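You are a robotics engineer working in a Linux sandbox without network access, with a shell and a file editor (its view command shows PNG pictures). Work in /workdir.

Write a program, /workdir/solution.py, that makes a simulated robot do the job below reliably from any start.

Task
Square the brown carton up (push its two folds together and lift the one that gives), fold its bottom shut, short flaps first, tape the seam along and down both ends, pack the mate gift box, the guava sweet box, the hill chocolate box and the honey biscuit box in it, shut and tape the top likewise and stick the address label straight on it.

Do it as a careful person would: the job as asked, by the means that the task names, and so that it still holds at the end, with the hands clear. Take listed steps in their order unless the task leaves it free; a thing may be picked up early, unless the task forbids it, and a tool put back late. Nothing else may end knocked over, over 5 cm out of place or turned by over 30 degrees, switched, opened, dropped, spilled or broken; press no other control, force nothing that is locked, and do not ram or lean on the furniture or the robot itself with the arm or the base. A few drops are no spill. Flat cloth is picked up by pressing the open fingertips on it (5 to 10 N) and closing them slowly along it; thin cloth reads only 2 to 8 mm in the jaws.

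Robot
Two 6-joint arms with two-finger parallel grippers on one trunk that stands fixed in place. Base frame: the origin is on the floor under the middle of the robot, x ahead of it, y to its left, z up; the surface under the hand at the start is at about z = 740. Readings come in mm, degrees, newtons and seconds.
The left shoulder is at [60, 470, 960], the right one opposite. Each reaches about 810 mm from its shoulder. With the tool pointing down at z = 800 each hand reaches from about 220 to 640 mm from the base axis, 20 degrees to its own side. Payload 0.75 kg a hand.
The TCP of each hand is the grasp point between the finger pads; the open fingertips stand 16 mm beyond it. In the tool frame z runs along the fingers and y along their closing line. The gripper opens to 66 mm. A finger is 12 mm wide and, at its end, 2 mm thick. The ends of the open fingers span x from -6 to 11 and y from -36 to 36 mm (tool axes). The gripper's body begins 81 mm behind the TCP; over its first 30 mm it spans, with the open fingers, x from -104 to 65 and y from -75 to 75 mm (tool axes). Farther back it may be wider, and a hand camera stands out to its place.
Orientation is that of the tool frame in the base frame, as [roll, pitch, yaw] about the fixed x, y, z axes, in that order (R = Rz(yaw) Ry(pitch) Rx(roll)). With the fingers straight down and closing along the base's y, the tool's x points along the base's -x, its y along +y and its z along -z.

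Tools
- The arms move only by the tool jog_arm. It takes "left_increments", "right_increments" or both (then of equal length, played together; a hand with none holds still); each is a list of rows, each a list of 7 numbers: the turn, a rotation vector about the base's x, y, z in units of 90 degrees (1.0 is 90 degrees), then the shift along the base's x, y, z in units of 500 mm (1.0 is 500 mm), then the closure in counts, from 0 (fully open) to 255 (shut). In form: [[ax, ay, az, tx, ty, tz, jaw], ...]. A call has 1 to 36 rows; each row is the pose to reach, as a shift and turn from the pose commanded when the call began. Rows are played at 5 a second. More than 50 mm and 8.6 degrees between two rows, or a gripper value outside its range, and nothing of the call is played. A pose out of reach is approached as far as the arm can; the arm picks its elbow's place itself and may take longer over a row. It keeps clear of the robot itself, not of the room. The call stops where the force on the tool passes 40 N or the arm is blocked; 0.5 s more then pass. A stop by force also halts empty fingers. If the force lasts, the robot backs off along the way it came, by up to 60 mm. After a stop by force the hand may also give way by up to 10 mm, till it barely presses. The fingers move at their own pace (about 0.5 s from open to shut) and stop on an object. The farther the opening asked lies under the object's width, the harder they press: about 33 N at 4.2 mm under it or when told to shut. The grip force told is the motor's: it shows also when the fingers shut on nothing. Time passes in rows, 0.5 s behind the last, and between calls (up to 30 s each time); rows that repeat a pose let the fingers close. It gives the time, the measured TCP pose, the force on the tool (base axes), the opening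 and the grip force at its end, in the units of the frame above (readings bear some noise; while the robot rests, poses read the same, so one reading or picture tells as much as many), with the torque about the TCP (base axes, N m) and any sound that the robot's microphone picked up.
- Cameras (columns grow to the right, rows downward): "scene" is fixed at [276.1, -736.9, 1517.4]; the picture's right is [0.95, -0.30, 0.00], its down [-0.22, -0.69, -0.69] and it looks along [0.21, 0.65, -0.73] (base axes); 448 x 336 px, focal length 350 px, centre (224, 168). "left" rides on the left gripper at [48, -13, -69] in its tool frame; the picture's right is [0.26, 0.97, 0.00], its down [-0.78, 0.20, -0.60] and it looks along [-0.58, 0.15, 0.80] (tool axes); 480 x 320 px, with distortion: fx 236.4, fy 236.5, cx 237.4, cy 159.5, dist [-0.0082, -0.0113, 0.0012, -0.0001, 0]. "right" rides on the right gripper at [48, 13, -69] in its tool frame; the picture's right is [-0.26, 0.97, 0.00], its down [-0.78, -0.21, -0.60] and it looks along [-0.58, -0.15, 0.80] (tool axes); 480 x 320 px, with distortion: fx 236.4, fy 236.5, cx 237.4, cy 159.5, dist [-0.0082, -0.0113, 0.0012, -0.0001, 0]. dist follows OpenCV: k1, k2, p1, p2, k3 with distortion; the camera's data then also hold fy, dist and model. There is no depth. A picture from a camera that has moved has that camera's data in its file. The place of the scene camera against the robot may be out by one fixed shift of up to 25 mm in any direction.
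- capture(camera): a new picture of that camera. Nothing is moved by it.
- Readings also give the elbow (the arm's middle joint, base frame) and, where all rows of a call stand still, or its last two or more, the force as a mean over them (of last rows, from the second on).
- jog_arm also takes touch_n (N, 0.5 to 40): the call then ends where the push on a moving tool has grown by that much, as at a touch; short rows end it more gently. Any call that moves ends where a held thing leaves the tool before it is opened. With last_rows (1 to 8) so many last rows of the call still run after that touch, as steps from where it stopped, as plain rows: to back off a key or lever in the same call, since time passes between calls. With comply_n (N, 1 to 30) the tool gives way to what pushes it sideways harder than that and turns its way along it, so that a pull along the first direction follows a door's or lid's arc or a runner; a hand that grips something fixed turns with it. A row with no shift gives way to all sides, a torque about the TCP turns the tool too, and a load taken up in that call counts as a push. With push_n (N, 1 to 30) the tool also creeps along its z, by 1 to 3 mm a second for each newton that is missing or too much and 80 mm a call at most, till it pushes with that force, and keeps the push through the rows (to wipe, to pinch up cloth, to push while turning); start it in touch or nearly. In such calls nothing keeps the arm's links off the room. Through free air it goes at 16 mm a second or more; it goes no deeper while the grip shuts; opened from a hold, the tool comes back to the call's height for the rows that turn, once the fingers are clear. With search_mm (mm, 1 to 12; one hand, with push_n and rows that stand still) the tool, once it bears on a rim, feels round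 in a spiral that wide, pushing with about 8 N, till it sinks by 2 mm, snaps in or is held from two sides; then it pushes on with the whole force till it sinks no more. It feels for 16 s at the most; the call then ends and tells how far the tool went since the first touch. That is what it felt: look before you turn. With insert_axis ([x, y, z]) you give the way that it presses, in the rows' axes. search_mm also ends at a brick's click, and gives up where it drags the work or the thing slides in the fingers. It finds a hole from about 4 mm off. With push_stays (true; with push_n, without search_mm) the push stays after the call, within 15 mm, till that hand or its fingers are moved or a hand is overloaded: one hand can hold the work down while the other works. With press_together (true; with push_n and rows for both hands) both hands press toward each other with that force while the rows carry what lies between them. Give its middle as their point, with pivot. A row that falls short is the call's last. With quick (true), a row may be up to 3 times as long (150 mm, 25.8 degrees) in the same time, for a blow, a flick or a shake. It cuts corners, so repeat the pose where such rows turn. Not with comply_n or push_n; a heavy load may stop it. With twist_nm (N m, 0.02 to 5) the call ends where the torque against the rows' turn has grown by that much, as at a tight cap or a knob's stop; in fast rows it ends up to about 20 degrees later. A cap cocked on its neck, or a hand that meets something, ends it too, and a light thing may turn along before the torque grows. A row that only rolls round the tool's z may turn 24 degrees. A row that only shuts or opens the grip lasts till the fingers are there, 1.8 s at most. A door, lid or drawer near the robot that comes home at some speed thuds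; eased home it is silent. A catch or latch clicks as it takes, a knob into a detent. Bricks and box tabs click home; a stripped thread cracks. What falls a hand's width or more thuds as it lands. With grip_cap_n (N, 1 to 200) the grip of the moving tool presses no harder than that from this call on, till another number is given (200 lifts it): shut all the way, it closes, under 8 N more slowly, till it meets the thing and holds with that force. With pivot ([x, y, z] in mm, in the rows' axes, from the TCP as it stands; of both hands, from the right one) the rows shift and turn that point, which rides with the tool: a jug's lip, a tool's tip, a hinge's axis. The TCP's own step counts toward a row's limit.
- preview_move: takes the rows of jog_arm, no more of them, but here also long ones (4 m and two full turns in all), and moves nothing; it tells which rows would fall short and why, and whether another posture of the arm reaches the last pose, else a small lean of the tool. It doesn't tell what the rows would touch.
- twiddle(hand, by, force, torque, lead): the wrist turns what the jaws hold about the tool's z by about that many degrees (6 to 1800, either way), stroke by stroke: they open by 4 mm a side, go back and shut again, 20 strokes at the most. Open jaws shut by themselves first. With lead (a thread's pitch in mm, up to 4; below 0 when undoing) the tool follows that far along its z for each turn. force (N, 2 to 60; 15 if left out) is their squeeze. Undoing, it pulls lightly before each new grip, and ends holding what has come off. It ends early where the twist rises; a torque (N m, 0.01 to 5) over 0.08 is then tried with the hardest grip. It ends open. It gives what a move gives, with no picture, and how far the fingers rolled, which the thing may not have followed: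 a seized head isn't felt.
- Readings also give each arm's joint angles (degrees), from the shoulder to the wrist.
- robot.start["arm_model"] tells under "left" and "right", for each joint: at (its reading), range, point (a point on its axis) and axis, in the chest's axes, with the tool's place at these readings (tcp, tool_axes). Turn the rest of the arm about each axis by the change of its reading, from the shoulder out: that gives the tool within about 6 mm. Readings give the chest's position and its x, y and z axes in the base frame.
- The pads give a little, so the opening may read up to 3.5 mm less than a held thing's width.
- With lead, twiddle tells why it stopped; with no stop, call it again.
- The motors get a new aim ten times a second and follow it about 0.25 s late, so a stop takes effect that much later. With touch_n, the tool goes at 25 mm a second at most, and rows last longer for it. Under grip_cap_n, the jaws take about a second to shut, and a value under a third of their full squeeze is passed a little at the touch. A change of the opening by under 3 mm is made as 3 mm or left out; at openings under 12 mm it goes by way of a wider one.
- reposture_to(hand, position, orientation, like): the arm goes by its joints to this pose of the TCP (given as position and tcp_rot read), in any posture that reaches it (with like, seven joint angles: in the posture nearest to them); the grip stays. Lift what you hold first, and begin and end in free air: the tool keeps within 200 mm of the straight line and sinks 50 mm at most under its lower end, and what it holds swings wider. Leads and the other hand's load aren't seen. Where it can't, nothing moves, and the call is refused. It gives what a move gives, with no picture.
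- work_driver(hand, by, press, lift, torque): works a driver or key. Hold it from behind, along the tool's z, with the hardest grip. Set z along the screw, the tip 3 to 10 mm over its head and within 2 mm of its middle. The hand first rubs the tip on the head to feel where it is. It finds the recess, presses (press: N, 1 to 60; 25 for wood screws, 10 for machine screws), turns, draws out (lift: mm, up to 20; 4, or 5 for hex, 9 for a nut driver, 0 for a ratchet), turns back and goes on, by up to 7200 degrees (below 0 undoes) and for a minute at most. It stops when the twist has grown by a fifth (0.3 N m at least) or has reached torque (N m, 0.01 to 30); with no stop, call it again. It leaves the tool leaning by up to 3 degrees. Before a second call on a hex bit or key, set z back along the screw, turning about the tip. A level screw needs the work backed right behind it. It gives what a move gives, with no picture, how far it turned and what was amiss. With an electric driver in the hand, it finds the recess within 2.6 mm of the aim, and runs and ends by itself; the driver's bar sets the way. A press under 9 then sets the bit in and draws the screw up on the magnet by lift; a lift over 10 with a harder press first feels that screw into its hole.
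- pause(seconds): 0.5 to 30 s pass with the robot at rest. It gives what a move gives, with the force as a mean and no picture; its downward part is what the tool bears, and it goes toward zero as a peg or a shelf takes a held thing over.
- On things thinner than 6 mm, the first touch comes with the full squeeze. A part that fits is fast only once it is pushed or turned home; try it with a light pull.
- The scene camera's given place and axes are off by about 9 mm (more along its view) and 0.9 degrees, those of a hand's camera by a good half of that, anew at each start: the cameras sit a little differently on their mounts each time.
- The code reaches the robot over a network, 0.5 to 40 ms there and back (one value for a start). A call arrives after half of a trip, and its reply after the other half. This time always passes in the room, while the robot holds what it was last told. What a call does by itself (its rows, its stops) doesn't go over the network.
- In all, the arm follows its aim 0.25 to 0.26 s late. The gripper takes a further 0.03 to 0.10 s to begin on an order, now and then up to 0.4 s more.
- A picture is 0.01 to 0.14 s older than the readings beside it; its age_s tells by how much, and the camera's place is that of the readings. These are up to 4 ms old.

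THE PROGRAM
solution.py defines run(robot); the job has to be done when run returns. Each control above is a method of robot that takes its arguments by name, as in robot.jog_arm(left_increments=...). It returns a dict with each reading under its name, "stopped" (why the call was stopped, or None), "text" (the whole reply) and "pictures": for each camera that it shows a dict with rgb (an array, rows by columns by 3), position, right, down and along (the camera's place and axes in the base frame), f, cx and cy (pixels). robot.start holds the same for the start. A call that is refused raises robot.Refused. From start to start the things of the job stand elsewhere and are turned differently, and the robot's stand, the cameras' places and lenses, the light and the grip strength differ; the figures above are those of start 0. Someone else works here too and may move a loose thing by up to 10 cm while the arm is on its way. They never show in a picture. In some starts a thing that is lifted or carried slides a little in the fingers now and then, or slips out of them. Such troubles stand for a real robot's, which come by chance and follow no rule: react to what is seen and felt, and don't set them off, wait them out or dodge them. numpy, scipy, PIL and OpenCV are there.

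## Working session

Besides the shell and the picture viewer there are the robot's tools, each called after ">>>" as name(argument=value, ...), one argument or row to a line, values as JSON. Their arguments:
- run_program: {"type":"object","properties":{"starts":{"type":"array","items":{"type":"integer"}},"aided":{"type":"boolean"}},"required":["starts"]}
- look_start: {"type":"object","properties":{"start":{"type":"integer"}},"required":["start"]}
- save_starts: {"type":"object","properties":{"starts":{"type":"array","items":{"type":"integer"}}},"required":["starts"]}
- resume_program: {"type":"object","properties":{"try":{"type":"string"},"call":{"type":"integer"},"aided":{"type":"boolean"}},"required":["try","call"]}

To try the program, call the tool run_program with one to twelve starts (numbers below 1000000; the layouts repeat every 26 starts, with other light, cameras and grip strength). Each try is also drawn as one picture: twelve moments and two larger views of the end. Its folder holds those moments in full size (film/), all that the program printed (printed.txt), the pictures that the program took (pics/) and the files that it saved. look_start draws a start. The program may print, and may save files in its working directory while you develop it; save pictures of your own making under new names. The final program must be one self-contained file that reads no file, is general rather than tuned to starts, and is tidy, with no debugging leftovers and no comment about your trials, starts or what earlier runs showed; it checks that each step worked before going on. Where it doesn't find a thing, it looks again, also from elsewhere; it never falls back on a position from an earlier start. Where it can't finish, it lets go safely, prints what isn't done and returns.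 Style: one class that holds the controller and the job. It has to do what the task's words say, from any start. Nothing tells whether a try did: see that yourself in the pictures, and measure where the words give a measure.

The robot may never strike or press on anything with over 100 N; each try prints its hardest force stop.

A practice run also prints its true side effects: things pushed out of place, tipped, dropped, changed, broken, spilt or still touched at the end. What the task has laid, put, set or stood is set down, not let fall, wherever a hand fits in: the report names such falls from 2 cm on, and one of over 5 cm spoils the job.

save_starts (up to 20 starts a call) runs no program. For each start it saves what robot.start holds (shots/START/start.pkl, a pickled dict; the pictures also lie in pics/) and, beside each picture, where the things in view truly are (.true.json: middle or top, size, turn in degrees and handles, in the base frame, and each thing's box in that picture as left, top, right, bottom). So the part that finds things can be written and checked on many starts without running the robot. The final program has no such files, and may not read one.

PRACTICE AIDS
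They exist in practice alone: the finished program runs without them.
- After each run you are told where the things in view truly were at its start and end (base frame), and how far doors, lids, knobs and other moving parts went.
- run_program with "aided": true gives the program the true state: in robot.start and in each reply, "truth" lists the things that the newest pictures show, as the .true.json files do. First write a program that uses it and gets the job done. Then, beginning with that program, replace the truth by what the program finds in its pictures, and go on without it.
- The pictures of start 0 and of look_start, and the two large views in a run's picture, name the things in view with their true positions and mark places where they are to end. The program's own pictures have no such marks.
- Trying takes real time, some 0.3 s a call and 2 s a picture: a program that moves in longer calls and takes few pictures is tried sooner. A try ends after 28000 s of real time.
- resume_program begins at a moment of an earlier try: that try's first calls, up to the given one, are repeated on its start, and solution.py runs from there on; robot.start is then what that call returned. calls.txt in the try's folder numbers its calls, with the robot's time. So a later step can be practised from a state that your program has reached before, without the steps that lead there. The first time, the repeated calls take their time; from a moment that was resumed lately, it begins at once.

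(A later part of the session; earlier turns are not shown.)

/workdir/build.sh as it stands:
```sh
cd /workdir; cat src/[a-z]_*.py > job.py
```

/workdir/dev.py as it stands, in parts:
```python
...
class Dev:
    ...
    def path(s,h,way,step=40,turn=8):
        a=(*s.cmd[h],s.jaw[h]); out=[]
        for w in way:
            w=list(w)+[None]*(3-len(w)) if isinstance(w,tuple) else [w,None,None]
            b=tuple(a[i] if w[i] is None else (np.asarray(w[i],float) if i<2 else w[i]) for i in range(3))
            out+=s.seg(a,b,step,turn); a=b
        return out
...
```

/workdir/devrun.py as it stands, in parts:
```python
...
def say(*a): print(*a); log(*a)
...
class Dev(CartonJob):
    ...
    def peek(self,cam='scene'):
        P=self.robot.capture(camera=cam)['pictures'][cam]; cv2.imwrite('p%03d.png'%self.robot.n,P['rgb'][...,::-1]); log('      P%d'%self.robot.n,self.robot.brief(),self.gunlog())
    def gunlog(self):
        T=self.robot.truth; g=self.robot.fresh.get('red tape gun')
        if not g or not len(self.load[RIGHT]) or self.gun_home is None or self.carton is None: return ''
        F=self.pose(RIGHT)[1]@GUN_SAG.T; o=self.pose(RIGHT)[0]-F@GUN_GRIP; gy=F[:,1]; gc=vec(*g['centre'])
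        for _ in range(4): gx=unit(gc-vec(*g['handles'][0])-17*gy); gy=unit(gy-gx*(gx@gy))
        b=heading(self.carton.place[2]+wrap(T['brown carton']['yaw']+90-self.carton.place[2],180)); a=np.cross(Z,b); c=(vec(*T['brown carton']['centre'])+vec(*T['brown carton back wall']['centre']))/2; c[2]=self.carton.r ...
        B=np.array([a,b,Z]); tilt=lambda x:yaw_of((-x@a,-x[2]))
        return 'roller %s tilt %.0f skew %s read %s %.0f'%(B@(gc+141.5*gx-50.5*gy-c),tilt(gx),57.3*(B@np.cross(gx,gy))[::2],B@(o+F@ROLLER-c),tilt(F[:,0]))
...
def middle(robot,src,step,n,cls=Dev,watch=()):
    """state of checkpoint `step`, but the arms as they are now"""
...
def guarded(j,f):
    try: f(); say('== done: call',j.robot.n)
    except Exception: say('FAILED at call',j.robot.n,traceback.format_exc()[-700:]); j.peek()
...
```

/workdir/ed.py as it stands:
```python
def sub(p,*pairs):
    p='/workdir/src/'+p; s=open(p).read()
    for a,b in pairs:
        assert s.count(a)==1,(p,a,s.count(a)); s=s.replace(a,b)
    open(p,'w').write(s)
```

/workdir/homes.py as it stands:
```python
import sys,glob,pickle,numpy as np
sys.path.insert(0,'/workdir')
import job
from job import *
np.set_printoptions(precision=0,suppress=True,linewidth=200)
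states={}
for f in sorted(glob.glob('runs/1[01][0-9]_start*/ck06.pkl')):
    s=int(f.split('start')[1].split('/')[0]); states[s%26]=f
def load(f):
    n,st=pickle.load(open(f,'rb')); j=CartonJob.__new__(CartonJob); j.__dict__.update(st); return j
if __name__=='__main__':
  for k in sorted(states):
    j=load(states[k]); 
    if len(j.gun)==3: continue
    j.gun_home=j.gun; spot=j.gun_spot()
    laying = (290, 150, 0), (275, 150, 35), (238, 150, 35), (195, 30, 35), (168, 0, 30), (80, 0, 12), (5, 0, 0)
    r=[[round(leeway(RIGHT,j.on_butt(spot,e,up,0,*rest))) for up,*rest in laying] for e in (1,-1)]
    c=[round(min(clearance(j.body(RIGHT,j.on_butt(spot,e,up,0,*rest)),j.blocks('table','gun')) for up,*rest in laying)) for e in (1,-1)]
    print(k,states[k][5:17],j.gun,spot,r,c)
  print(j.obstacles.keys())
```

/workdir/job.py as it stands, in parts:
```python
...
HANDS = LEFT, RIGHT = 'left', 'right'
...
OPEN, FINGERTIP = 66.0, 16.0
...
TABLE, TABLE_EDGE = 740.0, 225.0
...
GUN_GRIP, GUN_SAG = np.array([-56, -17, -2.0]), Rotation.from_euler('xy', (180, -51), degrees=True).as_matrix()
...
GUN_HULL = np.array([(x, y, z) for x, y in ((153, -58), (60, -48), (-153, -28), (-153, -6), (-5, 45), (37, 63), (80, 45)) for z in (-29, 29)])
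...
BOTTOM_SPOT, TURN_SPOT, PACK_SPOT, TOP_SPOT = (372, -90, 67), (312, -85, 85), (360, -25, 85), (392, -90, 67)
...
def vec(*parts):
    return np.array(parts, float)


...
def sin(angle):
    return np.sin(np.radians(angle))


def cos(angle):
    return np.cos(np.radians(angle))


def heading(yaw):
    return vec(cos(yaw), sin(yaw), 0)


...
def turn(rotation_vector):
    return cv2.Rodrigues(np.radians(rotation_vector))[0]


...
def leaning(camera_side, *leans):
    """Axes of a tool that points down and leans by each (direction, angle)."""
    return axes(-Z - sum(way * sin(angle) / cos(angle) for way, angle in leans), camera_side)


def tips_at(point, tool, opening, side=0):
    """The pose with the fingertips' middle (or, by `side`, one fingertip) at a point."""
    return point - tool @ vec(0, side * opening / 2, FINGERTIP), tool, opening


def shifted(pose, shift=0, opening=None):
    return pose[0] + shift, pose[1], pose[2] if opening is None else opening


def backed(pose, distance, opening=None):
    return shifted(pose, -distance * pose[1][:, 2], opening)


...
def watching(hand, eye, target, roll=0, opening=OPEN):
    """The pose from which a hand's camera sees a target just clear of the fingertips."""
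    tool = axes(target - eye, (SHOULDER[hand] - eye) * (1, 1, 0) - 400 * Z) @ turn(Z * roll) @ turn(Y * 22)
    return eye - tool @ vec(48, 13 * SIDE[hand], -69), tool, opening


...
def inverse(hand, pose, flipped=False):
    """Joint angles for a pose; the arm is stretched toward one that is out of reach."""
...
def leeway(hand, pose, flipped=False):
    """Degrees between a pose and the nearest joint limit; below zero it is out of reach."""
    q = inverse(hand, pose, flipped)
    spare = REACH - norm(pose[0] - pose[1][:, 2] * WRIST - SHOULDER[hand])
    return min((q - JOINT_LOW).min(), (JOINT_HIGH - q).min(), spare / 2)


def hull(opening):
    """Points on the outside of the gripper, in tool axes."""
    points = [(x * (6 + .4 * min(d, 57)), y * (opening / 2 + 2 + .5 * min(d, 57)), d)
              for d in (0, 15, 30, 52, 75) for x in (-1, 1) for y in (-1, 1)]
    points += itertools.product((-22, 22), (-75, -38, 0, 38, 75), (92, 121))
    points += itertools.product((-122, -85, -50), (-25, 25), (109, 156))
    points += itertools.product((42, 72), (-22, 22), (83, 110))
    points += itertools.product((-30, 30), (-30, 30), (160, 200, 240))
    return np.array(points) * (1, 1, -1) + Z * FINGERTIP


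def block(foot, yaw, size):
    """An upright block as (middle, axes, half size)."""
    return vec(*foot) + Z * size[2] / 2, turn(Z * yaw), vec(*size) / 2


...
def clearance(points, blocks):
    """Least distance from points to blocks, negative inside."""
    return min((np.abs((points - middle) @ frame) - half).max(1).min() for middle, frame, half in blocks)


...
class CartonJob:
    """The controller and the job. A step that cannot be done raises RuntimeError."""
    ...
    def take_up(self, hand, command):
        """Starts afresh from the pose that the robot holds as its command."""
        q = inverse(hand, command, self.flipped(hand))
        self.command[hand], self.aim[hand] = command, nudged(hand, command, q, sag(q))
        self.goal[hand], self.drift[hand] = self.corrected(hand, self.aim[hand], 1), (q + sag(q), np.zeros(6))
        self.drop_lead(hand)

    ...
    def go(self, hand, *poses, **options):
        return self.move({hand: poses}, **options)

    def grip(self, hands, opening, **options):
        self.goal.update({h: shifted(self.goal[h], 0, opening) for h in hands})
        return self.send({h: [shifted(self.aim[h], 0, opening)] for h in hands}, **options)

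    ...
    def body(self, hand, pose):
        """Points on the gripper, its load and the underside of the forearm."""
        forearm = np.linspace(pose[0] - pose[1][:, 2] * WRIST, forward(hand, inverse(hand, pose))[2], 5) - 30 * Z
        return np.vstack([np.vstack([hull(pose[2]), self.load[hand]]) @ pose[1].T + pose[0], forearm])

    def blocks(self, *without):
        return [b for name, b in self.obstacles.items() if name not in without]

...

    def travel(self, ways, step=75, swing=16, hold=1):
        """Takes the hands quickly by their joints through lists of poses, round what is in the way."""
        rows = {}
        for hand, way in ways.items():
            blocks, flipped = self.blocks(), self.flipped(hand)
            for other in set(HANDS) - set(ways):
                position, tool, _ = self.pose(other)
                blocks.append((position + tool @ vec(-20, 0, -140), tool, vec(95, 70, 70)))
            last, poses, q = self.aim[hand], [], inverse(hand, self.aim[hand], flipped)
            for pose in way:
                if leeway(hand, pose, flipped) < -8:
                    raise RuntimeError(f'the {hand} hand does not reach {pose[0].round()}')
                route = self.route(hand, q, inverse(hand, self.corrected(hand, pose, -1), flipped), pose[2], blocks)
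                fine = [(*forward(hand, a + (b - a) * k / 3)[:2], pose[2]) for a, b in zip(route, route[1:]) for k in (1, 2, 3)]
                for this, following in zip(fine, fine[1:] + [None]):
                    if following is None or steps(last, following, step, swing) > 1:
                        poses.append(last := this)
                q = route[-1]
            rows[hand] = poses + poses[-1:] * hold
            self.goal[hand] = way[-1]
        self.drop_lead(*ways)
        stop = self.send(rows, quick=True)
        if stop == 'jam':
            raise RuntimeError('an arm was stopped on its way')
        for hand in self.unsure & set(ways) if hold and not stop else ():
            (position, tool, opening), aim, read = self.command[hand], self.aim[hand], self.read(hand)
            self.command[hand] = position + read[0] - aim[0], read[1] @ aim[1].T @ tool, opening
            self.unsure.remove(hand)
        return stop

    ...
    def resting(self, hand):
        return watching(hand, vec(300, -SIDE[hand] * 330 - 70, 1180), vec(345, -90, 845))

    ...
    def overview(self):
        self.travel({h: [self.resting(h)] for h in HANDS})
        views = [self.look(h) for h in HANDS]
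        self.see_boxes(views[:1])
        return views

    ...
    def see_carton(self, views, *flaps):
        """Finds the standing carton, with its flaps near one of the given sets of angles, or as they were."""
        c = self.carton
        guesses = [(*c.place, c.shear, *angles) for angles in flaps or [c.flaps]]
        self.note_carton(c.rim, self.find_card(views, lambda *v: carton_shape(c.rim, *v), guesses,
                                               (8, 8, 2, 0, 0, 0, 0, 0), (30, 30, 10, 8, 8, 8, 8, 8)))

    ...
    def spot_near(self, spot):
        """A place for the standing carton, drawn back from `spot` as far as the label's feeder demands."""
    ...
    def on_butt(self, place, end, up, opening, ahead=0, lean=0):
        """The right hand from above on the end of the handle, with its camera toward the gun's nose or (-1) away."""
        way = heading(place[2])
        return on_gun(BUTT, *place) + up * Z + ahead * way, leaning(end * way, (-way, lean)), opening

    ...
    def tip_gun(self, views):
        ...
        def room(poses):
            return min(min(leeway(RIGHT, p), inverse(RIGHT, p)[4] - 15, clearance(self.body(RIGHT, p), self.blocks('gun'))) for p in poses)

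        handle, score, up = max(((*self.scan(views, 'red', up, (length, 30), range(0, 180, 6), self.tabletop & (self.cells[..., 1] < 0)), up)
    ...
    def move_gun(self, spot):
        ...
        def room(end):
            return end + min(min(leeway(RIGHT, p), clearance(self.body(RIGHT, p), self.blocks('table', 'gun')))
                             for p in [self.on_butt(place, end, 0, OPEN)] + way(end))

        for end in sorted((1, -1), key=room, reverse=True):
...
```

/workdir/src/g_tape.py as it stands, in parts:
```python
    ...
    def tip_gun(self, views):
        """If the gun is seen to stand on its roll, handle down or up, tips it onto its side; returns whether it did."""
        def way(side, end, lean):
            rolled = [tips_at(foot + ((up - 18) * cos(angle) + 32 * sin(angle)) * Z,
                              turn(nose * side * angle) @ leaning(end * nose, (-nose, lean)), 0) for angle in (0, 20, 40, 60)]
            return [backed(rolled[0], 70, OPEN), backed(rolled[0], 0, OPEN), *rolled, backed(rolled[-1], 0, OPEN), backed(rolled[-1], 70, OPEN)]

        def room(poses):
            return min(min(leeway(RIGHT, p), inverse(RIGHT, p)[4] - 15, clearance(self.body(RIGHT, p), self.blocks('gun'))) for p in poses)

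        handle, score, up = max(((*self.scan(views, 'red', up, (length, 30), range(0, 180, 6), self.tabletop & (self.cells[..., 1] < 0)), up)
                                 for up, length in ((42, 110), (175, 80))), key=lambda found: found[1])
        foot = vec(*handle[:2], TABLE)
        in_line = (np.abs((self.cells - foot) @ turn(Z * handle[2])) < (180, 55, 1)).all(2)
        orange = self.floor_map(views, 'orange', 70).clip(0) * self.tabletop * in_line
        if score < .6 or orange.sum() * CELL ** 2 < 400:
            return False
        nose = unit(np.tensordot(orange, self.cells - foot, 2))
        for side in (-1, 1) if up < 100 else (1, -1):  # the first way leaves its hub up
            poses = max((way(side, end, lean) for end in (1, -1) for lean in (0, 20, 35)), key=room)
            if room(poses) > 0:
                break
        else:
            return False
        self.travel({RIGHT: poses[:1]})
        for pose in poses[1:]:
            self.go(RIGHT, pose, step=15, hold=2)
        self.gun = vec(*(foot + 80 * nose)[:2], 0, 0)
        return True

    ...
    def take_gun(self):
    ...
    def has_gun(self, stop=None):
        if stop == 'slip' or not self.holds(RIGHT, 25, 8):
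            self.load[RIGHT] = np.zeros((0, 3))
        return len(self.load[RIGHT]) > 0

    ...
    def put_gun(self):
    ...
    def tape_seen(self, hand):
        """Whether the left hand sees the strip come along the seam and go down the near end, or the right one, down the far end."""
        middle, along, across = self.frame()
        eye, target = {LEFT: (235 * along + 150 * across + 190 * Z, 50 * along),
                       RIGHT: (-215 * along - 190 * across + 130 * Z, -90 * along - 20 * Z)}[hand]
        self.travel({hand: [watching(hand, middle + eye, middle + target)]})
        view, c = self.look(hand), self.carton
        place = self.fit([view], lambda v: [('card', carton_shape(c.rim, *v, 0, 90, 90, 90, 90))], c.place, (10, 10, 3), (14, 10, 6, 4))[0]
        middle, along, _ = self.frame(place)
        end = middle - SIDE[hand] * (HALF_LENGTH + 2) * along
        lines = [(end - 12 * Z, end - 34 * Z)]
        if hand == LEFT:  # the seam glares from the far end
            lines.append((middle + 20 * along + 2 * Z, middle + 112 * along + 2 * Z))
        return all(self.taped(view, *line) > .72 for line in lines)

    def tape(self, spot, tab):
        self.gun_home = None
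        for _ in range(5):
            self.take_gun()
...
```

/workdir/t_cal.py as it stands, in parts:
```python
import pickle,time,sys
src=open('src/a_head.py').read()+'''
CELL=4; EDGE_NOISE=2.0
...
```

```bash
cd /workdir; python - <<'E'
import sys,glob,pickle; sys.path.insert(0,'/workdir')
from job import *
def pose(x,y,yaw,rim,a_,b_,h,t,roll):
    m=vec(x,y,rim); a=heading(yaw+90); b=heading(yaw)
    return watching(RIGHT,m-a_*a-b_*b+h*Z,m-t*a-20*Z,roll)
cases=[(372,-90,67,926),(410,-90,67,926),(440,-90,67,926),(380,-90,78,926),(420,-60,75,926),(392,-90,67,843),(450,-90,67,843),(440,-60,76,843)]
for o in [(215,190,130,90,0),(215,190,130,110,-40),(215,190,130,110,-60),(190,190,130,110,-60),(165,190,130,110,-60),(200,180,120,110,-60),(200,180,120,110,-80)]:
    p=pose(*cases[5],*o); H=hull(OPEN)@p[1].T+p[0]
    print(o,[round(leeway(RIGHT,pose(*c,*o))) for c in cases],H.min(0).round(),H.max(0).round(),inverse(RIGHT,p).round(),round(clearance(H,[block((392,-90,TABLE),67,(180,250,103))])))
E
sed -n 556,558p solution.py; python - <<'E'
import sys; sys.path.insert(0,'/workdir')
from job import *
print(inverse(RIGHT,CartonJob.resting(None,RIGHT)).round())
E
```

```text
(215, 190, 130, 90, 0) [12, -9, -22, -22, -36, 13, -22, -40] [ 483. -440.  893.] [ 675. -233. 1113.] [  8.  46.  54.  40. 101. -48.] 86
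(215, 190, 130, 110, -40) [31, 12, -3, -4, -22, 35, 6, -22] [ 458. -419.  917.] [ 614. -219. 1146.] [ 10.  32.  73.  35.  79. -84.] 86
(215, 190, 130, 110, -60) [44, 26, 11, 9, -5, 45, 20, -4] [ 440. -423.  922.] [ 596. -217. 1149.] [  11.   25.   83.   36.   69. -104.] 79
(190, 190, 130, 110, -60) [55, 39, 24, 23, 9, 50, 34, 11] [ 415. -409.  919.] [ 573. -205. 1151.] [  14.   20.   92.   35.   60. -103.] 76
(165, 190, 130, 110, -60) [62, 52, 38, 38, 23, 55, 44, 26] [ 390. -394.  916.] [ 549. -193. 1152.] [  17.   15.  100.   34.   50. -100.] 73
(200, 180, 120, 110, -60) [51, 33, 18, 17, 3, 46, 27, 3] [ 428. -408.  911.] [ 585. -202. 1140.] [  13.   24.   88.   37.   63. -105.] 68
(200, 180, 120, 110, -80) [55, 49, 34, 33, 19, 47, 40, 19] [ 396. -418.  905.] [ 565. -210. 1138.] [  14.   19.   97.   42.   53. -128.] 62
    def resting(self, hand):
        return watching(hand, vec(300, -SIDE[hand] * 330 - 70, 1180), vec(345, -90, 845))

[  8. -11.  93.  27. 101. -41.]
```

```bash
cd /workdir; PYTHONPATH=. python - <<'E'
from ed import sub
sub('g_tape.py',
("""        eye, target = {LEFT: (235 * along + 150 * across + 190 * Z, 50 * along),
                       RIGHT: (-215 * along - 190 * across + 130 * Z, -90 * along - 20 * Z)}[hand]
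        self.travel({hand: [watching(hand, middle + eye, middle + target)]})
""","""        if hand == LEFT:
            poses = [watching(hand, middle + 235 * along + 150 * across + 190 * Z, middle + 50 * along)]
        else:
            poses = [watching(hand, middle - out * along - 190 * across + 130 * Z, middle - 110 * along - 20 * Z, -60)
                     for out in (215, 190, 165)]
        self.travel({hand: [max(poses, key=lambda pose: min(leeway(hand, pose), 5))]})
"""))
E
sh build.sh; cat > solution.py <<'E'
import sys; sys.path.insert(0,"/workdir")
from devrun import *
def run(robot):
    j=middle(robot,105,6,159); j.robot.more='gun'
    j.gun_home=j.gun.copy(); j.load[RIGHT]=(GUN_HULL-GUN_GRIP)@GUN_SAG; j.obstacles.pop('gun',None)
    for h in HANDS: j.command[h]=shifted(j.command[h],0,0 if h==RIGHT else OPEN); j.take_up(h,j.command[h])
    def held(x,y,yaw,up,op=0,roll=-90,pitch=-14):
        F=turn(Z*yaw)@turn(Y*pitch)@turn(X*roll)
        return vec(x,y,789+up)+F@GUN_GRIP,F@GUN_SAG,op
    def f():
        close_by = vec(290, -450, 1060), turn(Z * -50) @ turn(Y * 70) @ turn(X * 90) @ GUN_SAG, 0
        n=0
        for x,y,yaw,roll,pitch in ((520,-500,60,-92,0),(500,-520,70,-90,5),(520,-470,55,-95,-5),(510,-520,65,-88,10),(520,-500,60,-97,0)):
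            a=lambda u:held(x,y,yaw,u,0,roll,pitch)
            j.travel({RIGHT:[a(200)]},step=36,swing=9); j.go(RIGHT,a(42),step=15); j.grip([RIGHT],OPEN); j.load[RIGHT]=np.zeros((0,3))
            left=heading(yaw+90); j.go(RIGHT,shifted(j.goal[RIGHT],55*left),step=8); j.go(RIGHT,shifted(j.goal[RIGHT],150*Z)); j.peek(); g=j.robot.fresh.get('red tape gun'); say(g and (g['centre'],g['yaw'],g['tilt']))
            j.gun=vec(x,y,0,0); j.see_carton(j.overview()); j.take_gun(); say('taken',j.robot.n)
        j.travel({RIGHT:[close_by]},step=36,swing=9); j.grip([RIGHT],OPEN); j.has_gun('slip')
        j.put_gun(); j.see_carton(j.overview()); j.tape(j.spot_near(BOTTOM_SPOT),60)
    guarded(j,f)
E
```

```text
(no output)
```

>>> resume_program(
  try="105_start34",
  call=159,
  aided=true,
)

```text
start 34: the program ran to its end; ended at 273 s after 31 calls; force stops 0; side effects: none; picture: runs/121_start34/film.png
truly, at the start (base frame, mm): brown carton middle [380.0, -300.0, 742.0], turned -79.0 degrees; mate gift box middle [313.0, -84.0, 760.0], turned 12.0 degrees; brown carton inside top [336.0, -309.0, 828.0], turned -79.0 degrees; guava sweet box middle [387.0, 151.0, 757.0], turned 157.0 degrees; hill chocolate box middle [454.0, -103.0, 753.0], turned -156.0 degrees; honey biscuit box middle [456.0, 20.0, 760.0], turned 30.0 degrees; address label middle [613.0, -59.0, 815.0], turned -62.0 degrees; brown carton left wall middle [373.0, -266.0, 749.0], turned to 2.0 degrees (shut 90.0, open 0.0); brown carton front top flap middle [472.0, -282.0, 742.0], turned to 0.0 degrees (shut 90.0, open 0.0); brown carton back wall middle [413.0, -467.0, 752.0], turned to 178.0 degrees (shut 90.0, open 0.0); brown carton left top flap middle [462.0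, -248.0, 749.0], turned to 0.0 degrees (shut 90.0, open 0.0); brown carton back top flap middle [505.0, -449.0, 752.0], turned to 0.0 degrees (shut 90.0, open 0.0); brown carton front bottom flap middle [288.0, -318.0, 742.0], turned to 0.0 degrees (shut 90.0, open 0.0); brown carton left bottom flap middle [285.0, -283.0, 749.0], turned to 0.0 degrees (shut 90.0, open 0.0); brown carton back bottom flap middle [321.0, -485.0, 752.0], turned to 0.0 degrees (shut 90.0, open 0.0); brown carton right bottom flap middle [332.0, -519.0, 745.0], turned to -0.0 degrees (shut 90.0, open 0.0)
truly, at the end (base frame, mm): brown carton middle [423.0, -20.0, 876.0], turned 154.0 degrees; mate gift box middle [565.0, 164.0, 760.0], turned 89.0 degrees; guava sweet box middle [294.0, 162.0, 757.0], turned 89.0 degrees; honey biscuit box middle [474.0, 147.0, 760.0], turned 89.0 degrees; address label middle [613.0, -59.0, 815.0], turned -62.0 degrees; red tape gun middle [486.0, -539.0, 789.0], turned 40.0 degrees; brown carton front bottom flap middle [409.0, -48.0, 957.0], turned to 46.0 degrees (shut 90.0, open 0.0); brown carton right bottom flap middle [311.0, -64.0, 924.0], turned to 88.8 degrees (shut 90.0, open 0.0); brown carton right wall middle [272.0, -44.0, 876.0], turned to 87.7 degrees (shut 90.0, open 0.0); brown carton back wall middle [342.0, -174.0, 876.0], turned to 92.3 degrees (shut 90.0, open 0.0); brown carton back top flap middle [342.0, -173.0, 783.0], turned to 1.6 degrees (shut 90.0, open 0.0); brown carton back bottom flap middle [355.0, -146.0, 957.0], turned to 45.7 degrees (shut 90.0, open 0.0); brown carton left bottom flap middle [454.0, -130.0, 924.0], turned to 88.8 degrees (shut 90.0, open 0.0); brown carton left top flap middle [492.0, -150.0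, 787.0], turned to 0.0 degrees (shut 90.0, open 0.0); brown carton front top flap middle [422.0, -21.0, 783.0], turned to 1.5 degrees (shut 90.0, open 0.0); brown carton right top flap middle [273.0, -44.0, 787.0], turned to -0.0 degrees (shut 90.0, open 0.0)
truly, parts that move: brown carton left wall turns from 90 (shut) to 0 (open) degrees: 2 at the start, 2 to 135 on the way, 87.7 at the end; brown carton front top flap turns from 90 (shut) to 0 (open) degrees: 0 at the start, -0.6 to 3.2 on the way, 1.5 at the end; brown carton back wall turns from 90 (shut) to 0 (open) degrees: 178 at the start, 45 to 178 on the way, 92.3 at the end; brown carton left top flap turns from 90 (shut) to 0 (open) degrees: 0 at the start, 0 to 0 on the way, 0 at the end; brown carton back top flap turns from 90 (shut) to 0 (open) degrees: 0 at the start, -0.9 to 6.5 on the way, 1.6 at the end; brown carton front bottom flap turns from 90 (shut) to 0 (open) degrees: 0 at the start, -5 to 64.4 on the way, 46 at the end; brown carton left bottom flap turns from 90 (shut) to 0 (open) degrees: 0 at the start, -0.2 to 99.9 on the way, 88.8 at the end; brown carton back bottom flap turns from 90 (shut) to 0 (open) degrees: 0 at the start, -4.8 to 55.4 on the way, 45.7 at the end
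([487.0, -524.0, 789.0], 38.0, 90)
FAILED at call 189                                                  ~~~~~~~~~~^^
  File "/workdir/job.py", line 1542, in take_gun
    if not self.see_gun(handy):
           ~~~~~~~~~~~~^^^^^^^
  File "/workdir/job.py", line 1475, in see_gun
    self.search(RIGHT, 'tape gun', seek, before)
    ~~~~~~~~~~~^^^^^^^^^^^^^^^^^^^^^^^^^^^^^^^^^
  File "/workdir/job.py", line 849, in search
    self.repose(hand, poses[0], False)
    ~~~~~~~~~~~^^^^^^^^^^^^^^^^^^^^^^^
  File "/workdir/job.py", line 544, in repose
    self.travel({hand: [pose]})
    ~~~~~~~~~~~^^^^^^^^^^^^^^^^
  File "/workdir/job.py", line 534, in travel
    raise RuntimeError('an arm was stopped on its way')
RuntimeError: an arm was stopped on its way
```

```bash
cd /workdir; cp solution.py stage_drop.py; cp job_119.py solution.py; grep "^#\|fit" runs/121_start34/log.txt | tail -26 | cut -c1-330
```

```text
#166 t248 overview:1033>travel:532 rows 10 | l tips [ 326.9  188.8 1120.5] lag [-0.3 -0.4 -2.7] F [ 4.7 -3.4  2.7] w 66.0 q [ 32  -3  84  30  85 -24] | r tips [ 329.7 -336.3 1122. ] lag [ -2.6   1.8 -10.1] F [-0.5 -0.1 -3.4] w 65.8 q [  8  -9  91  26 102 -40] 
#167 look left overview:1034>look:564 front [423.0, -20.0, 876.0] 154.0 90 back wall [342.0, -174.0, 876.0]   bbf 46 btf 2 bw 92 fbf 46 ftf 2 lbf 89 lw 88 rbf 89 rw 88 red [487.0, -524.0, 789.0] 38.0 90
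#168 look right overview:1034>look:564 front [423.0, -20.0, 876.0] 154.0 90 back wall [342.0, -174.0, 876.0]   bbf 46 btf 2 bw 92 fbf 46 ftf 2 lbf 89 lw 88 rbf 89 rtf -0 rw 88 red [487.0, -524.0, 789.0] 38.0 90
   fit overview:1035>see_boxes:799>seek_box:785 [285. 165. 740.  90.   0.   0.] -> [285. 165. 740.  90.   0.   0.] sd [20.  20.   1.5 10.   0.1  0.1] agree 0.00
   fit overview:1035>see_boxes:799>seek_box:785 [390. 270. 740. 120.   0.   0.] -> [390. 270. 740. 120.   0.   0.] sd [20.  20.   1.5 10.   0.1  0.1] agree 0.00
   fit overview:1035>see_boxes:799>seek_box:785 [465. 150. 740.  90.   0.   0.] -> [468.7 150.7 740.2  89.7   0.   -0. ] sd [0.8 0.7 1.4 1.2 0.1 0.1] agree 1.00
   fit overview:1035>see_boxes:799>seek_box:785 [555. 165. 740.  90.   0.   0.] -> [556.1 167.7 739.3  88.6  -0.    0. ] sd [1.3 0.9 1.4 1.3 0.1 0.1] agree 1.00
   fit see_carton:1275>find_card:1047 [375.3 -96.6  62.5  -3.8  88.   88.   45.9  45.8] -> [374.9 -96.5  64.6  -3.9  88.   88.   46.   43.2] sd [0.5 0.5 0.4 0.5 8.  8.  0.7 1. ] agree 0.85
#169 t251 take_gun:1542>see_gun:1475>search:849>repose:544>travel:532 rows 6 | r tips [ 471.5 -508.4 1057.9] lag [ -0.8  -1.  -10.3] F [-9.2  0.4 -4.1] w 65.8 q [ -5  19  62  -1 107  -2] 
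#170 look right take_gun:1542>see_gun:1475>search:850>look:564 front [423.0, -20.0, 876.0] 154.0 90 back wall [342.0, -174.0, 876.0]   bbf 46 bw 92 fbf 46 ftf 2 lbf 89 lw 88 rbf 89 rtf -0 rw 88 red [487.0, -524.0, 789.0] 38.0 90
   fit take_gun:1542>see_gun:1475>search:851>seek:1469>seek_gun:831 [ 481.2 -507.6   36. ] -> [ 486.1 -512.9   34.4] sd [1.6 1.5 1.1] agree 0.54
#171 t252 take_gun:1542>see_gun:1475>search:849>repose:544>travel:532 rows 4 | r tips [ 477.6 -363.4 1057.2] lag [-0.9 -1.9 -9.6] F [-6.9 -1.5 -3.7] w 65.8 q [ 14  24  55   0 110  -1] 
#172 look right take_gun:1542>see_gun:1475>search:850>look:564 front [423.0, -20.0, 876.0] 154.0 90 back wall [342.0, -174.0, 876.0]   bbf 46 btf 2 bw 92 fbf 46 ftf 2 lbf 89 ltf 0 lw 88 rbf 89 rw 88 red [487.0, -524.0, 789.0] 38.0 90
   fit take_gun:1542>see_gun:1475>search:851>seek:1469>seek_gun:831 [ 481.2 -507.6   36. ] -> [ 491.  -518.7   29.8] sd [1.2 1.3 0.9] agree 0.45
#173 t254 take_gun:1542>see_gun:1475>search:849>repose:544>travel:532 rows 6 | r tips [ 471.2 -652.  1057.5] lag [ -0.9  -1.2 -10. ] F [-10.1   5.2  -3.8] w 65.8 q [-24  29  46  -1 113  -1] 
#174 look right take_gun:1542>see_gun:1475>search:850>look:564 front [423.0, -20.0, 876.0] 154.0 90 back wall [342.0, -174.0, 876.0]   bbf 46 bw 92 fbf 46 ftf 2 lbf 89 rbf 89 rtf -0 rw 88 red [487.0, -524.0, 789.0] 38.0 90
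   fit take_gun:1542>see_gun:1475>search:851>seek:1469>seek_gun:831 [ 481.2 -507.6   36. ] -> [ 486.5 -513.2   33.7] sd [1.2 1.4 1. ] agree 0.43
#175 t257 42>see_gun:1475>search:851>seek:1469>tip_gun:1460>travel:532 rows 9 | r tips [ 417.3 -576.4  844.9] lag [ -1.1   0.1 -10.9] F [ 6.5 -2.7 -1.9] w 65.8 q [-16  13 113  -3  50 124] 
#176 t259 take_gun:1542>see_gun:1475>search:851>seek:1469>tip_gun:1462 rows 7 | r tips [ 417.4 -575.2  774.8] lag [ -1.1  -1.1 -10.8] F [ 0.8 -1.2  2.4] w 65.8 q [-15  22 117  -3  38 125] 
#177 t261 take_gun:1542>see_gun:1475>search:851>seek:1469>tip_gun:1462 rows 3 | r tips [ 417.1 -575.5  774.8] lag [ -0.8  -0.9 -10.8] F [ 0.9 -1.1  3.2] w 33.9 q [-15  22 117  -3  38 125] 
#178 t262 take_gun:1542>see_gun:1475>search:851>seek:1469>tip_gun:1462 rows 5 | r tips [ 414.6 -576.7  781.9] lag [ 1.5  0.4 -8.3] F [ 5.8 -1.4 -5.2] w 33.7 q [ -8  16 130 -41  20 166] 
#182 t265 take_gun:1542>see_gun:1475>search:851>seek:1469>tip_gun:1462 rows 5 | r tips [ 414.7 -576.9  784.7] lag [-1.4  3.7 -8.2] F [ 4.7 -0.6 -7.5] w 33.7 q [ -7  16 131 -49  20 174] 
#186 t269 take_gun:1542>see_gun:1475>search:851>seek:1469>tip_gun:1462 rows 5 | r tips [ 414.9 -577.   786. ] lag [ -3.8   6.5 -12.9] F [ 4.6  0.1 -7.1] w 33.7 q [ -7  15 132 -50  20 175] 
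#187 t270 take_gun:1542>see_gun:1475>search:851>seek:1469>tip_gun:1462 rows 3 | r tips [ 415.6 -577.9  788.6] lag [ -4.5   7.3 -15.5] F [ 3.1 -0.3 -4.1] w 65.8 q [ -7  15 132 -50  20 175] 
#188 t272 take_gun:1542>see_gun:1475>search:851>seek:1469>tip_gun:1462 rows 7 | r tips [ 383.2 -534.5  831.2] lag [-11.2   9.8 -23. ] F [ 4.9 -0.7 -2.5] w 65.8 q [  2   2 138 -44  27 176] 
#189 t273 take_gun:1542>see_gun:1475>search:849>repose:544>travel:532 rows 16 | r tips [ 383.6 -533.9  834. ] lag [-0. -0.  0.] F [ 0.6  1.4 -3.6] w 65.8 q [  1   2 138 -42  26 176] ['right hand out of reach, approached as far as the arm can: row 1 (row 1: joint 6 at its end (1 is at the shoulder); short by 23.0 mm and 13.0 degr
```

```bash
cd /workdir; grep "^#189 t" runs/121_start34/log.txt | cut -c200-; sed -n '/    def on_box/,/^    def make_room/p' job.py | head -0; sed -n '/def free_grip/,/def find_box/p;/    def park(/,/def overview/p' job.py
```

```text
of reach, approached as far as the arm can: row 1 (row 1: joint 6 at its end (1 is at the shoulder); short by 23.0 mm and 13.0 degrees)']
    def free_grip(self, hand, blocks, *grip, tilts=(0, 9, -9, 17, -17)):
        """Such a grip that the hand can reach, tilted sideways as little as it must be; else None."""
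        for tilt in tilts:
            pose = self.box_grip(*grip, tilt)
            if (all(leeway(hand, p) > 3 for p in (pose, backed(pose, 50), raised(pose)))
                    and all(clearance(self.body(hand, p), blocks) > 4 for p in (pose, backed(pose, 50)))):
                return pose
        return None

    def packing_ends(self, name, box):
        """The ends of a box with which the left hand can take it as it must for packing."""
        blocks = self.blocks(name, 'table', 'carton') + [block((*PACK_SPOT[:2], TABLE), PACK_SPOT[2], (200, 265, 195))]
        return [end for end in (1, -1) if box.foot[2] == TABLE and self.free_grip(LEFT, blocks, box, end, *STACKS[name][1:])]

    def well_placed(self, name, box):
        shape = block(box.foot, box.yaw, box.size)
        return (faces(*shape)[..., 1].min() > max(105, self.flat[1] + 60) and clearance(self.keep_free, [shape]) > 14
                and bool(self.packing_ends(name, box)))

    def box_grips(self, hand, blocks, box):
        return [(end, lean) for lean in (0, 15, -15, 28, -25, 38) for end in (1, -1) if self.free_grip(hand, blocks, box, end, lean, 0)]

    def room_round(self, box, blocks, floor):
        """The least gap between a box and the blocks; below zero also if it is not wholly on the given cells."""
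        points = box.foot + 10 * Z + BOX_POINTS * box.size @ turn(Z * box.yaw).T
        cells = np.round((points - self.cells[0, 0])[:, :2] / CELL).astype(int)
        return clearance(points, blocks) if floor[tuple(np.clip(cells, 0, np.array(floor.shape) - 1).T)].all() else -1

    def parking_plan(self, name, hand, suits, span):
        """A grip on a box, a free spot in a span of y that suits it, and the pose there."""
        box, blocks = self.boxes[name], self.blocks(name, 'table')
        grips = self.box_grips(hand, blocks, box)[:3]
        floor = cv2.erode(self.floor.astype(np.uint8), np.ones((7, 7)))
        spots = sorted(itertools.product(range(240, 640, 15), range(*span, 15), range(0, 180, 15)),
                       key=lambda s: s[1] + .5 * abs(s[0] - 340) + .4 * abs(s[2] - 90))
        for gap, (x, y, yaw) in itertools.product((34, 24), spots if grips else ()):
            spot = box_at(box.size, x, y, yaw)
            if norm((spot.foot - SHOULDER[hand])[:2]) > 720 or self.room_round(spot, blocks, floor) < gap:
                continue
            for (end, lean), way in itertools.product(grips, (1, -1)) if suits(spot) else ():
                if place := self.free_grip(hand, blocks, spot, way, lean, 0, tilts=[0] if hand == LEFT else (0, 12, -12)):
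                    return end, lean, spot, shifted(place, 0, 0)
        return None

    def find_box(self, name, hand=LEFT):
    def park(self, name, relay):
        """Tries to move a box out of the carton's way or, as a relay, to where the left hand reaches it well.

        Returns False if there is no way to."""
        def handy(spot):
            return any(self.free_grip(LEFT, self.blocks(name, 'table'), spot, end, 0, 0) for end in (1, -1))

        hand = RIGHT if relay else LEFT
        plan = (self.parking_plan(name, hand, handy, (-90, 200)) if relay else
                self.parking_plan(name, hand, lambda spot: self.well_placed(name, spot), (150, 460)))
        if not plan:
            return False
        end, lean, spot, place = plan
        other = LEFT if relay else RIGHT
        if relay or self.goal[RIGHT][0][1] > -250:
            self.travel({other: [shifted(self.resting(other), -SIDE[other] * 120 * Y)]})
        if self.take_box(hand, name, end, lean):
            stop = self.travel({hand: [raised(self.goal[hand]), raised(place)]}, step=55, swing=14, hold=0)
            if self.carried(hand, name, stop) and self.carried(hand, name, self.go(hand, shifted(place, -2 * Z), step=20)):
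                self.put_box(hand)
                self.go(hand, backed(place, 60, OPEN))
                self.note_box(name, spot)
        return True

    def drag_box(self, name):
        """Draws a box that the jaws cannot get round into the open, with a fingertip on its top.

        Returns False if there is no need or no way to."""
        box, blocks = self.boxes[name], self.blocks(name, 'table')

        def spot(way, distance):
            return box_at(box.size, *(box.foot + way * distance)[:2], box.yaw, box.foot[2])

        def on_box(way, side, distance, up):
            tool = leaning(side * np.cross(Z, way), (way, 15))
            return tips_at(spot(way, distance).foot + (box.size[2] + up) * Z, tool, OPEN, np.sign(tool[:, 1] @ -way))

        def room(way, side, distance):
            poses = [on_box(way, side, *place) for place in itertools.product((0, distance / 2, distance), (0, 60))]
            if (min(min(leeway(LEFT, p), clearance(self.body(LEFT, p), blocks)) for p in poses) < 4
                    or min(self.room_round(spot(way, d), blocks, self.tabletop) for d in range(20, distance, 15)) < 2):
                return 0
            end = spot(way, distance - 15)
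            return bool(self.box_grips(LEFT, blocks, end)) * self.room_round(end, blocks, self.tabletop) / (distance + 50)

        if self.box_grips(LEFT, blocks, box):
            return False
        way, side, distance = max(itertools.product(map(heading, range(0, 360, 20)), (1, -1), (55, 85, 120)), key=lambda plan: room(*plan))
        if room(way, side, distance) <= 0:
            return False
        self.travel({LEFT: [on_box(way, side, 0, 60)]})
        self.go(LEFT, on_box(way, side, 0, 8), step=20, hold=1)
        self.feel_down([LEFT])
        press = self.pose(LEFT)[0][2] - on_box(way, side, 0, 7)[0][2]
        self.go(LEFT, on_box(way, side, 0, press), on_box(way, side, distance + 8, press), step=12, hold=1)
        self.go(LEFT, on_box(way, side, distance, 60))
        self.note_box(name, spot(way, distance))
        self.find_box(name)
        return True

    def make_room(self):
        """Moves the boxes that lie where the carton will be worked on; returns whether there were any to move."""
        for name in BOXES:
            if name not in self.boxes:
                self.find_box(name)
        for moves in range(14):
            astray = sorted((n for n in BOXES if not self.well_placed(n, self.boxes[n])), key=lambda n: -self.boxes[n].foot[1])
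            if not (any(self.park(name, relay) for relay in (False, True) for name in astray) or any(map(self.drag_box, astray))):
                break
        if min(box.foot[1] for box in self.boxes.values()) < 120:
            raise RuntimeError('a box is in the way and cannot be moved')
        return moves > 0
    # Opening the carton

    def overview(self):
```

```bash
cd /workdir; PYTHONPATH=. python - <<'E'
from ed import sub
sub('a_head.py',
('''def hull(opening):''','''def leeway_along(hand, poses):
    """The least leeway on a way; below zero also if a joint would have to go the long way round."""
    leap = np.abs(np.diff([inverse(hand, p) for p in poses], axis=0)).max()
    return min(120 - leap, *(leeway(hand, p) for p in poses))


def hull(opening):'''))
sub('g_tape.py',
("""            return min(min(leeway(RIGHT, p), inverse(RIGHT, p)[4] - 15, clearance(self.body(RIGHT, p), self.blocks('gun'))) for p in poses)
""","""            return min(leeway_along(RIGHT, poses), *(inverse(RIGHT, p)[4] - 15 for p in poses),
                       *(clearance(self.body(RIGHT, p), self.blocks('gun')) for p in poses))
"""),
("""            return end + min(min(leeway(RIGHT, p), clearance(self.body(RIGHT, p), self.blocks('table', 'gun')))
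                             for p in [self.on_butt(place, end, 0, OPEN)] + way(end))
""","""            poses = [self.on_butt(place, end, 0, OPEN)] + way(end)
            return end + min(leeway_along(RIGHT, poses[:2]), leeway_along(RIGHT, poses[2 if hang else 1:]),
                             *(clearance(self.body(RIGHT, p), self.blocks('table', 'gun')) for p in poses))
"""))
sub('b_move.py',
("def travel(self, ways, step=75, swing=16, hold=1):","def travel(self, ways, step=75, swing=16, hold=1, tries=2):"),
("""        if stop == 'jam':
            raise RuntimeError('an arm was stopped on its way')
        for hand in self.unsure""","""        if stop == 'jam' and not self.now['stopped'] and tries > 1:  # it only fell short: plan anew from where it is
            return self.travel(ways, step, swing, hold, tries - 1)
        if stop == 'jam':
            raise RuntimeError('an arm was stopped on its way')
        for hand in self.unsure"""))
E
sh build.sh; cat > tiptest.py <<'E'
import sys; sys.path.insert(0,'/workdir')
from job import *
from homes import load
j=load('runs/105_start34/ck06.pkl'); j.load[RIGHT]=np.zeros((0,3))
def plan(foot,nose,up,leans,ends=(1,-1)):
    def way(side, end, lean):
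        rolled = [tips_at(foot + ((up - 18) * cos(angle) + 32 * sin(angle)) * Z,
                          turn(nose * side * angle) @ leaning(end * nose, (-nose, lean)), 0) for angle in (0, 20, 40, 60)]
        return [backed(rolled[0], 70, OPEN), backed(rolled[0], 0, OPEN), *rolled, backed(rolled[-1], 0, OPEN), backed(rolled[-1], 70, OPEN)]
    def room(poses):
        return min(leeway_along(RIGHT, poses), *(inverse(RIGHT, p)[4] - 15 for p in poses),*(clearance(j.body(RIGHT, p), j.blocks('gun')) for p in poses))
    for k,side in enumerate((-1,1) if up<100 else (1,-1)):
        if max(room(way(side,e,l)) for e in ends for l in leans)>0: return '+o'[k]
    return '.'
for leans in (0,20,35),(0,20,35,-20):
  print(leans)
  for up in 42,175:
    for x in (280,340,400,460,520,580):
        print(up,x,'  '.join(''.join(plan(vec(x,y,TABLE),heading(a),up,leans) for a in range(0,360,30)) for y in (-320,-420,-520,-620)))
E
python tiptest.py
```

```text
(0, 20, 35)
42 280 ooooo+++++..  ooooo++++++.  +oooo+++++++  +ooo++++++++
42 340 oooo++++++.o  oooo+++++++o  ++oo++++++++  ++o+++++++++
42 400 ooo++++++..o  oo+++++++o++  ++o+++++o+++  +++++++oo+++
42 460 ooo+++++...o  oo++++++oo++  ++++++++oo++  +++++++ooo++
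42 520 ooo+++++...o  oo+++++.ooo+  +++++++oooo+  ++++++oooo++
42 580 oo.++++....o  o++++++...o+  ++++++ooooo+  ++++++ooooo+
175 280 +++++ooooo..  ++++++o++oo.  +++++++++oo+  +++++++++o++
175 340 ++++ooooo+++  ++++++oo++o+  +++++++++o++  ++++++++++++
175 400 ++++ooooo+.+  ++++o+oo++++  +++o++++++++  ++oo++++++++
175 460 +++ooooo...+  +++ooo+o++++  +++oo+++++++  ++ooo+++++++
175 520 +++ooooo..++  +++oooo.++++  ++oooo++++++  ++ooo+++++++
175 580 ++.oooo...++  ++.oooo...++  ++oooo++++++  +ooooo++++++
(0, 20, 35, -20)
42 280 ooooo++++++o  ooooo+++++++  ++ooo+++++++  ++oo++++++++
42 340 oooo+++++++o  oo+o++++++++  +++o++++++++  ++o+++++++++
42 400 ooo+++++++oo  oo+++++++o++  ++++++++++++  ++++++++o+++
42 460 ooo++++++.oo  +o+++++++o++  ++++++++oo++  +++++++ooo++
42 520 ooo+++++.ooo  oo++++++ooo+  ++++++++ooo+  +++++++ooo++
42 580 oo.+++++..oo  o+++++++.oo+  +++++++oooo+  +++++++oooo+
175 280 +++++oooooo+  +++++++++oo+  +++++++++oo+  ++++++++++++
175 340 ++++oooo++++  ++++++++++++  ++++++++++++  ++++++++++++
175 400 ++++oooo++++  ++++++o+++++  +++o++++++++  ++oo++++++++
175 460 +++oooooo.++  +++ooo++++++  +++o++++++++  ++oo++++++++
175 520 +++ooooo..++  +++oo+oo++++  ++ooo+++++++  ++ooo+++++++
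175 580 ++.ooooo.+++  ++.oooo+.+++  ++ooo+++++++  +oooo+++++++
```

```bash
cd /workdir; PYTHONPATH=. python - <<'E'
from ed import sub
sub('g_tape.py',("for lean in (0, 20, 35)), key=room)","for lean in (0, 20, 35, -20)), key=room)"))
E
sh build.sh; cp stage_drop.py solution.py
```

```text
(no output)
```

>>> resume_program(
  try="105_start34",
  call=159,
  aided=true,
)

```text
start 34: the program ran to its end; ended at 555 s after 208 calls; force stops 0; side effects: none; picture: runs/122_start34/film.png
truly, at the start (base frame, mm): brown carton middle [380.0, -300.0, 742.0], turned -79.0 degrees; mate gift box middle [313.0, -84.0, 760.0], turned 12.0 degrees; brown carton inside top [336.0, -309.0, 828.0], turned -79.0 degrees; guava sweet box middle [387.0, 151.0, 757.0], turned 157.0 degrees; hill chocolate box middle [454.0, -103.0, 753.0], turned -156.0 degrees; honey biscuit box middle [456.0, 20.0, 760.0], turned 30.0 degrees; address label middle [613.0, -59.0, 815.0], turned -62.0 degrees; brown carton left wall middle [373.0, -266.0, 749.0], turned to 2.0 degrees (shut 90.0, open 0.0); brown carton front top flap middle [472.0, -282.0, 742.0], turned to 0.0 degrees (shut 90.0, open 0.0); brown carton back wall middle [413.0, -467.0, 752.0], turned to 178.0 degrees (shut 90.0, open 0.0); brown carton left top flap middle [462.0, -248.0, 749.0], turned to 0.0 degrees (shut 90.0, open 0.0); brown carton back top flap middle [505.0, -449.0, 752.0], turned to 0.0 degrees (shut 90.0, open 0.0); brown carton front bottom flap middle [288.0, -318.0, 742.0], turned to 0.0 degrees (shut 90.0, open 0.0); brown carton left bottom flap middle [285.0, -283.0, 749.0], turned to 0.0 degrees (shut 90.0, open 0.0); brown carton back bottom flap middle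 [321.0, -485.0, 752.0], turned to 0.0 degrees (shut 90.0, open 0.0); brown carton right bottom flap middle [332.0, -519.0, 745.0], turned to -0.0 degrees (shut 90.0, open 0.0)
truly, at the end (base frame, mm): brown carton middle [423.0, -20.0, 876.0], turned 154.0 degrees; mate gift box middle [565.0, 164.0, 760.0], turned 89.0 degrees; guava sweet box middle [294.0, 162.0, 757.0], turned 89.0 degrees; honey biscuit box middle [474.0, 147.0, 760.0], turned 89.0 degrees; address label middle [613.0, -59.0, 815.0], turned -62.0 degrees; brown carton back bottom flap middle [355.0, -146.0, 957.0], turned to 45.7 degrees (shut 90.0, open 0.0); brown carton front bottom flap middle [409.0, -48.0, 957.0], turned to 46.0 degrees (shut 90.0, open 0.0); brown carton back wall middle [342.0, -174.0, 876.0], turned to 92.3 degrees (shut 90.0, open 0.0); brown carton right bottom flap middle [311.0, -64.0, 924.0], turned to 88.8 degrees (shut 90.0, open 0.0); brown carton right wall middle [272.0, -44.0, 876.0], turned to 87.7 degrees (shut 90.0, open 0.0); brown carton back top flap middle [342.0, -173.0, 783.0], turned to 1.6 degrees (shut 90.0, open 0.0); brown carton left bottom flap middle [454.0, -130.0, 924.0], turned to 88.8 degrees (shut 90.0, open 0.0); brown carton front top flap middle [422.0, -21.0, 783.0], turned to 1.5 degrees (shut 90.0, open 0.0); brown carton right top flap middle [273.0, -44.0, 787.0], turned to -0.0 degrees (shut 90.0, open 0.0); brown carton left wall middle [492.0, -150.0, 876.0], turned to 87.7 degrees (shut 90.0, open 0.0)
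truly, parts that move: brown carton left wall turns from 90 (shut) to 0 (open) degrees: 2 at the start, 2 to 87.7 on the way, 87.7 at the end; brown carton front top flap turns from 90 (shut) to 0 (open) degrees: 0 at the start, 0 to 1.5 on the way, 1.5 at the end; brown carton back wall turns from 90 (shut) to 0 (open) degrees: 178 at the start, 92.3 to 178 on the way, 92.3 at the end; brown carton left top flap turns from 90 (shut) to 0 (open) degrees: 0 at the start, 0 to 0 on the way, 0 at the end; brown carton back top flap turns from 90 (shut) to 0 (open) degrees: 0 at the start, 0 to 1.6 on the way, 1.6 at the end; brown carton front bottom flap turns from 90 (shut) to 0 (open) degrees: 0 at the start, 0 to 46 on the way, 46 at the end; brown carton left bottom flap turns from 90 (shut) to 0 (open) degrees: 0 at the start, 0 to 88.8 on the way, 88.8 at the end; brown carton back bottom flap turns from 90 (shut) to 0 (open) degrees: 0 at the start, 0 to 45.7 on the way, 45.7 at the end
([550.0, -460.0, 827.0], 45.0, 90)
taken 192
([570.0, -568.0, 769.0], 51.0, 0)
taken 211
([551.0, -437.0, 827.0], 40.0, 90)
taken 244
([475.0, -600.0, 789.0], 59.0, 90)
taken 290
([540.0, -500.0, 817.0], 59.0, 90)
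taken 348
FAILED at call 366 dir/job.py", line 1585, in put_gun
    self.bring_gun(lambda: self.on_handle(spot, 130, 0), lambda: self.resting(LEFT))
    ~~~~~~~~~~~~~~^^^^^^^^^^^^^^^^^^^^^^^^^^^^^^^^^^^^^^^^^^^^^^^^^^^^^^^^^^^^^^^^^^
  File "/workdir/job.py", line 1577, in bring_gun
    self.take_gun()
    ~~~~~~~~~~~~~^^
  File "/workdir/job.py", line 1552, in take_gun
    if not self.see_gun(handy):
           ~~~~~~~~~~~~^^^^^^^
  File "/workdir/job.py", line 1484, in see_gun
    self.search(RIGHT, 'tape gun', seek, before)
    ~~~~~~~~~~~^^^^^^^^^^^^^^^^^^^^^^^^^^^^^^^^^
  File "/workdir/job.py", line 861, in search
    raise RuntimeError(f'the {what} is not to be seen')
RuntimeError: the tape gun is not to be seen
```

```bash
cd /workdir; cp job_119.py solution.py; ls -d runs/12[2-9]*
```

```text
runs/122_start34
```

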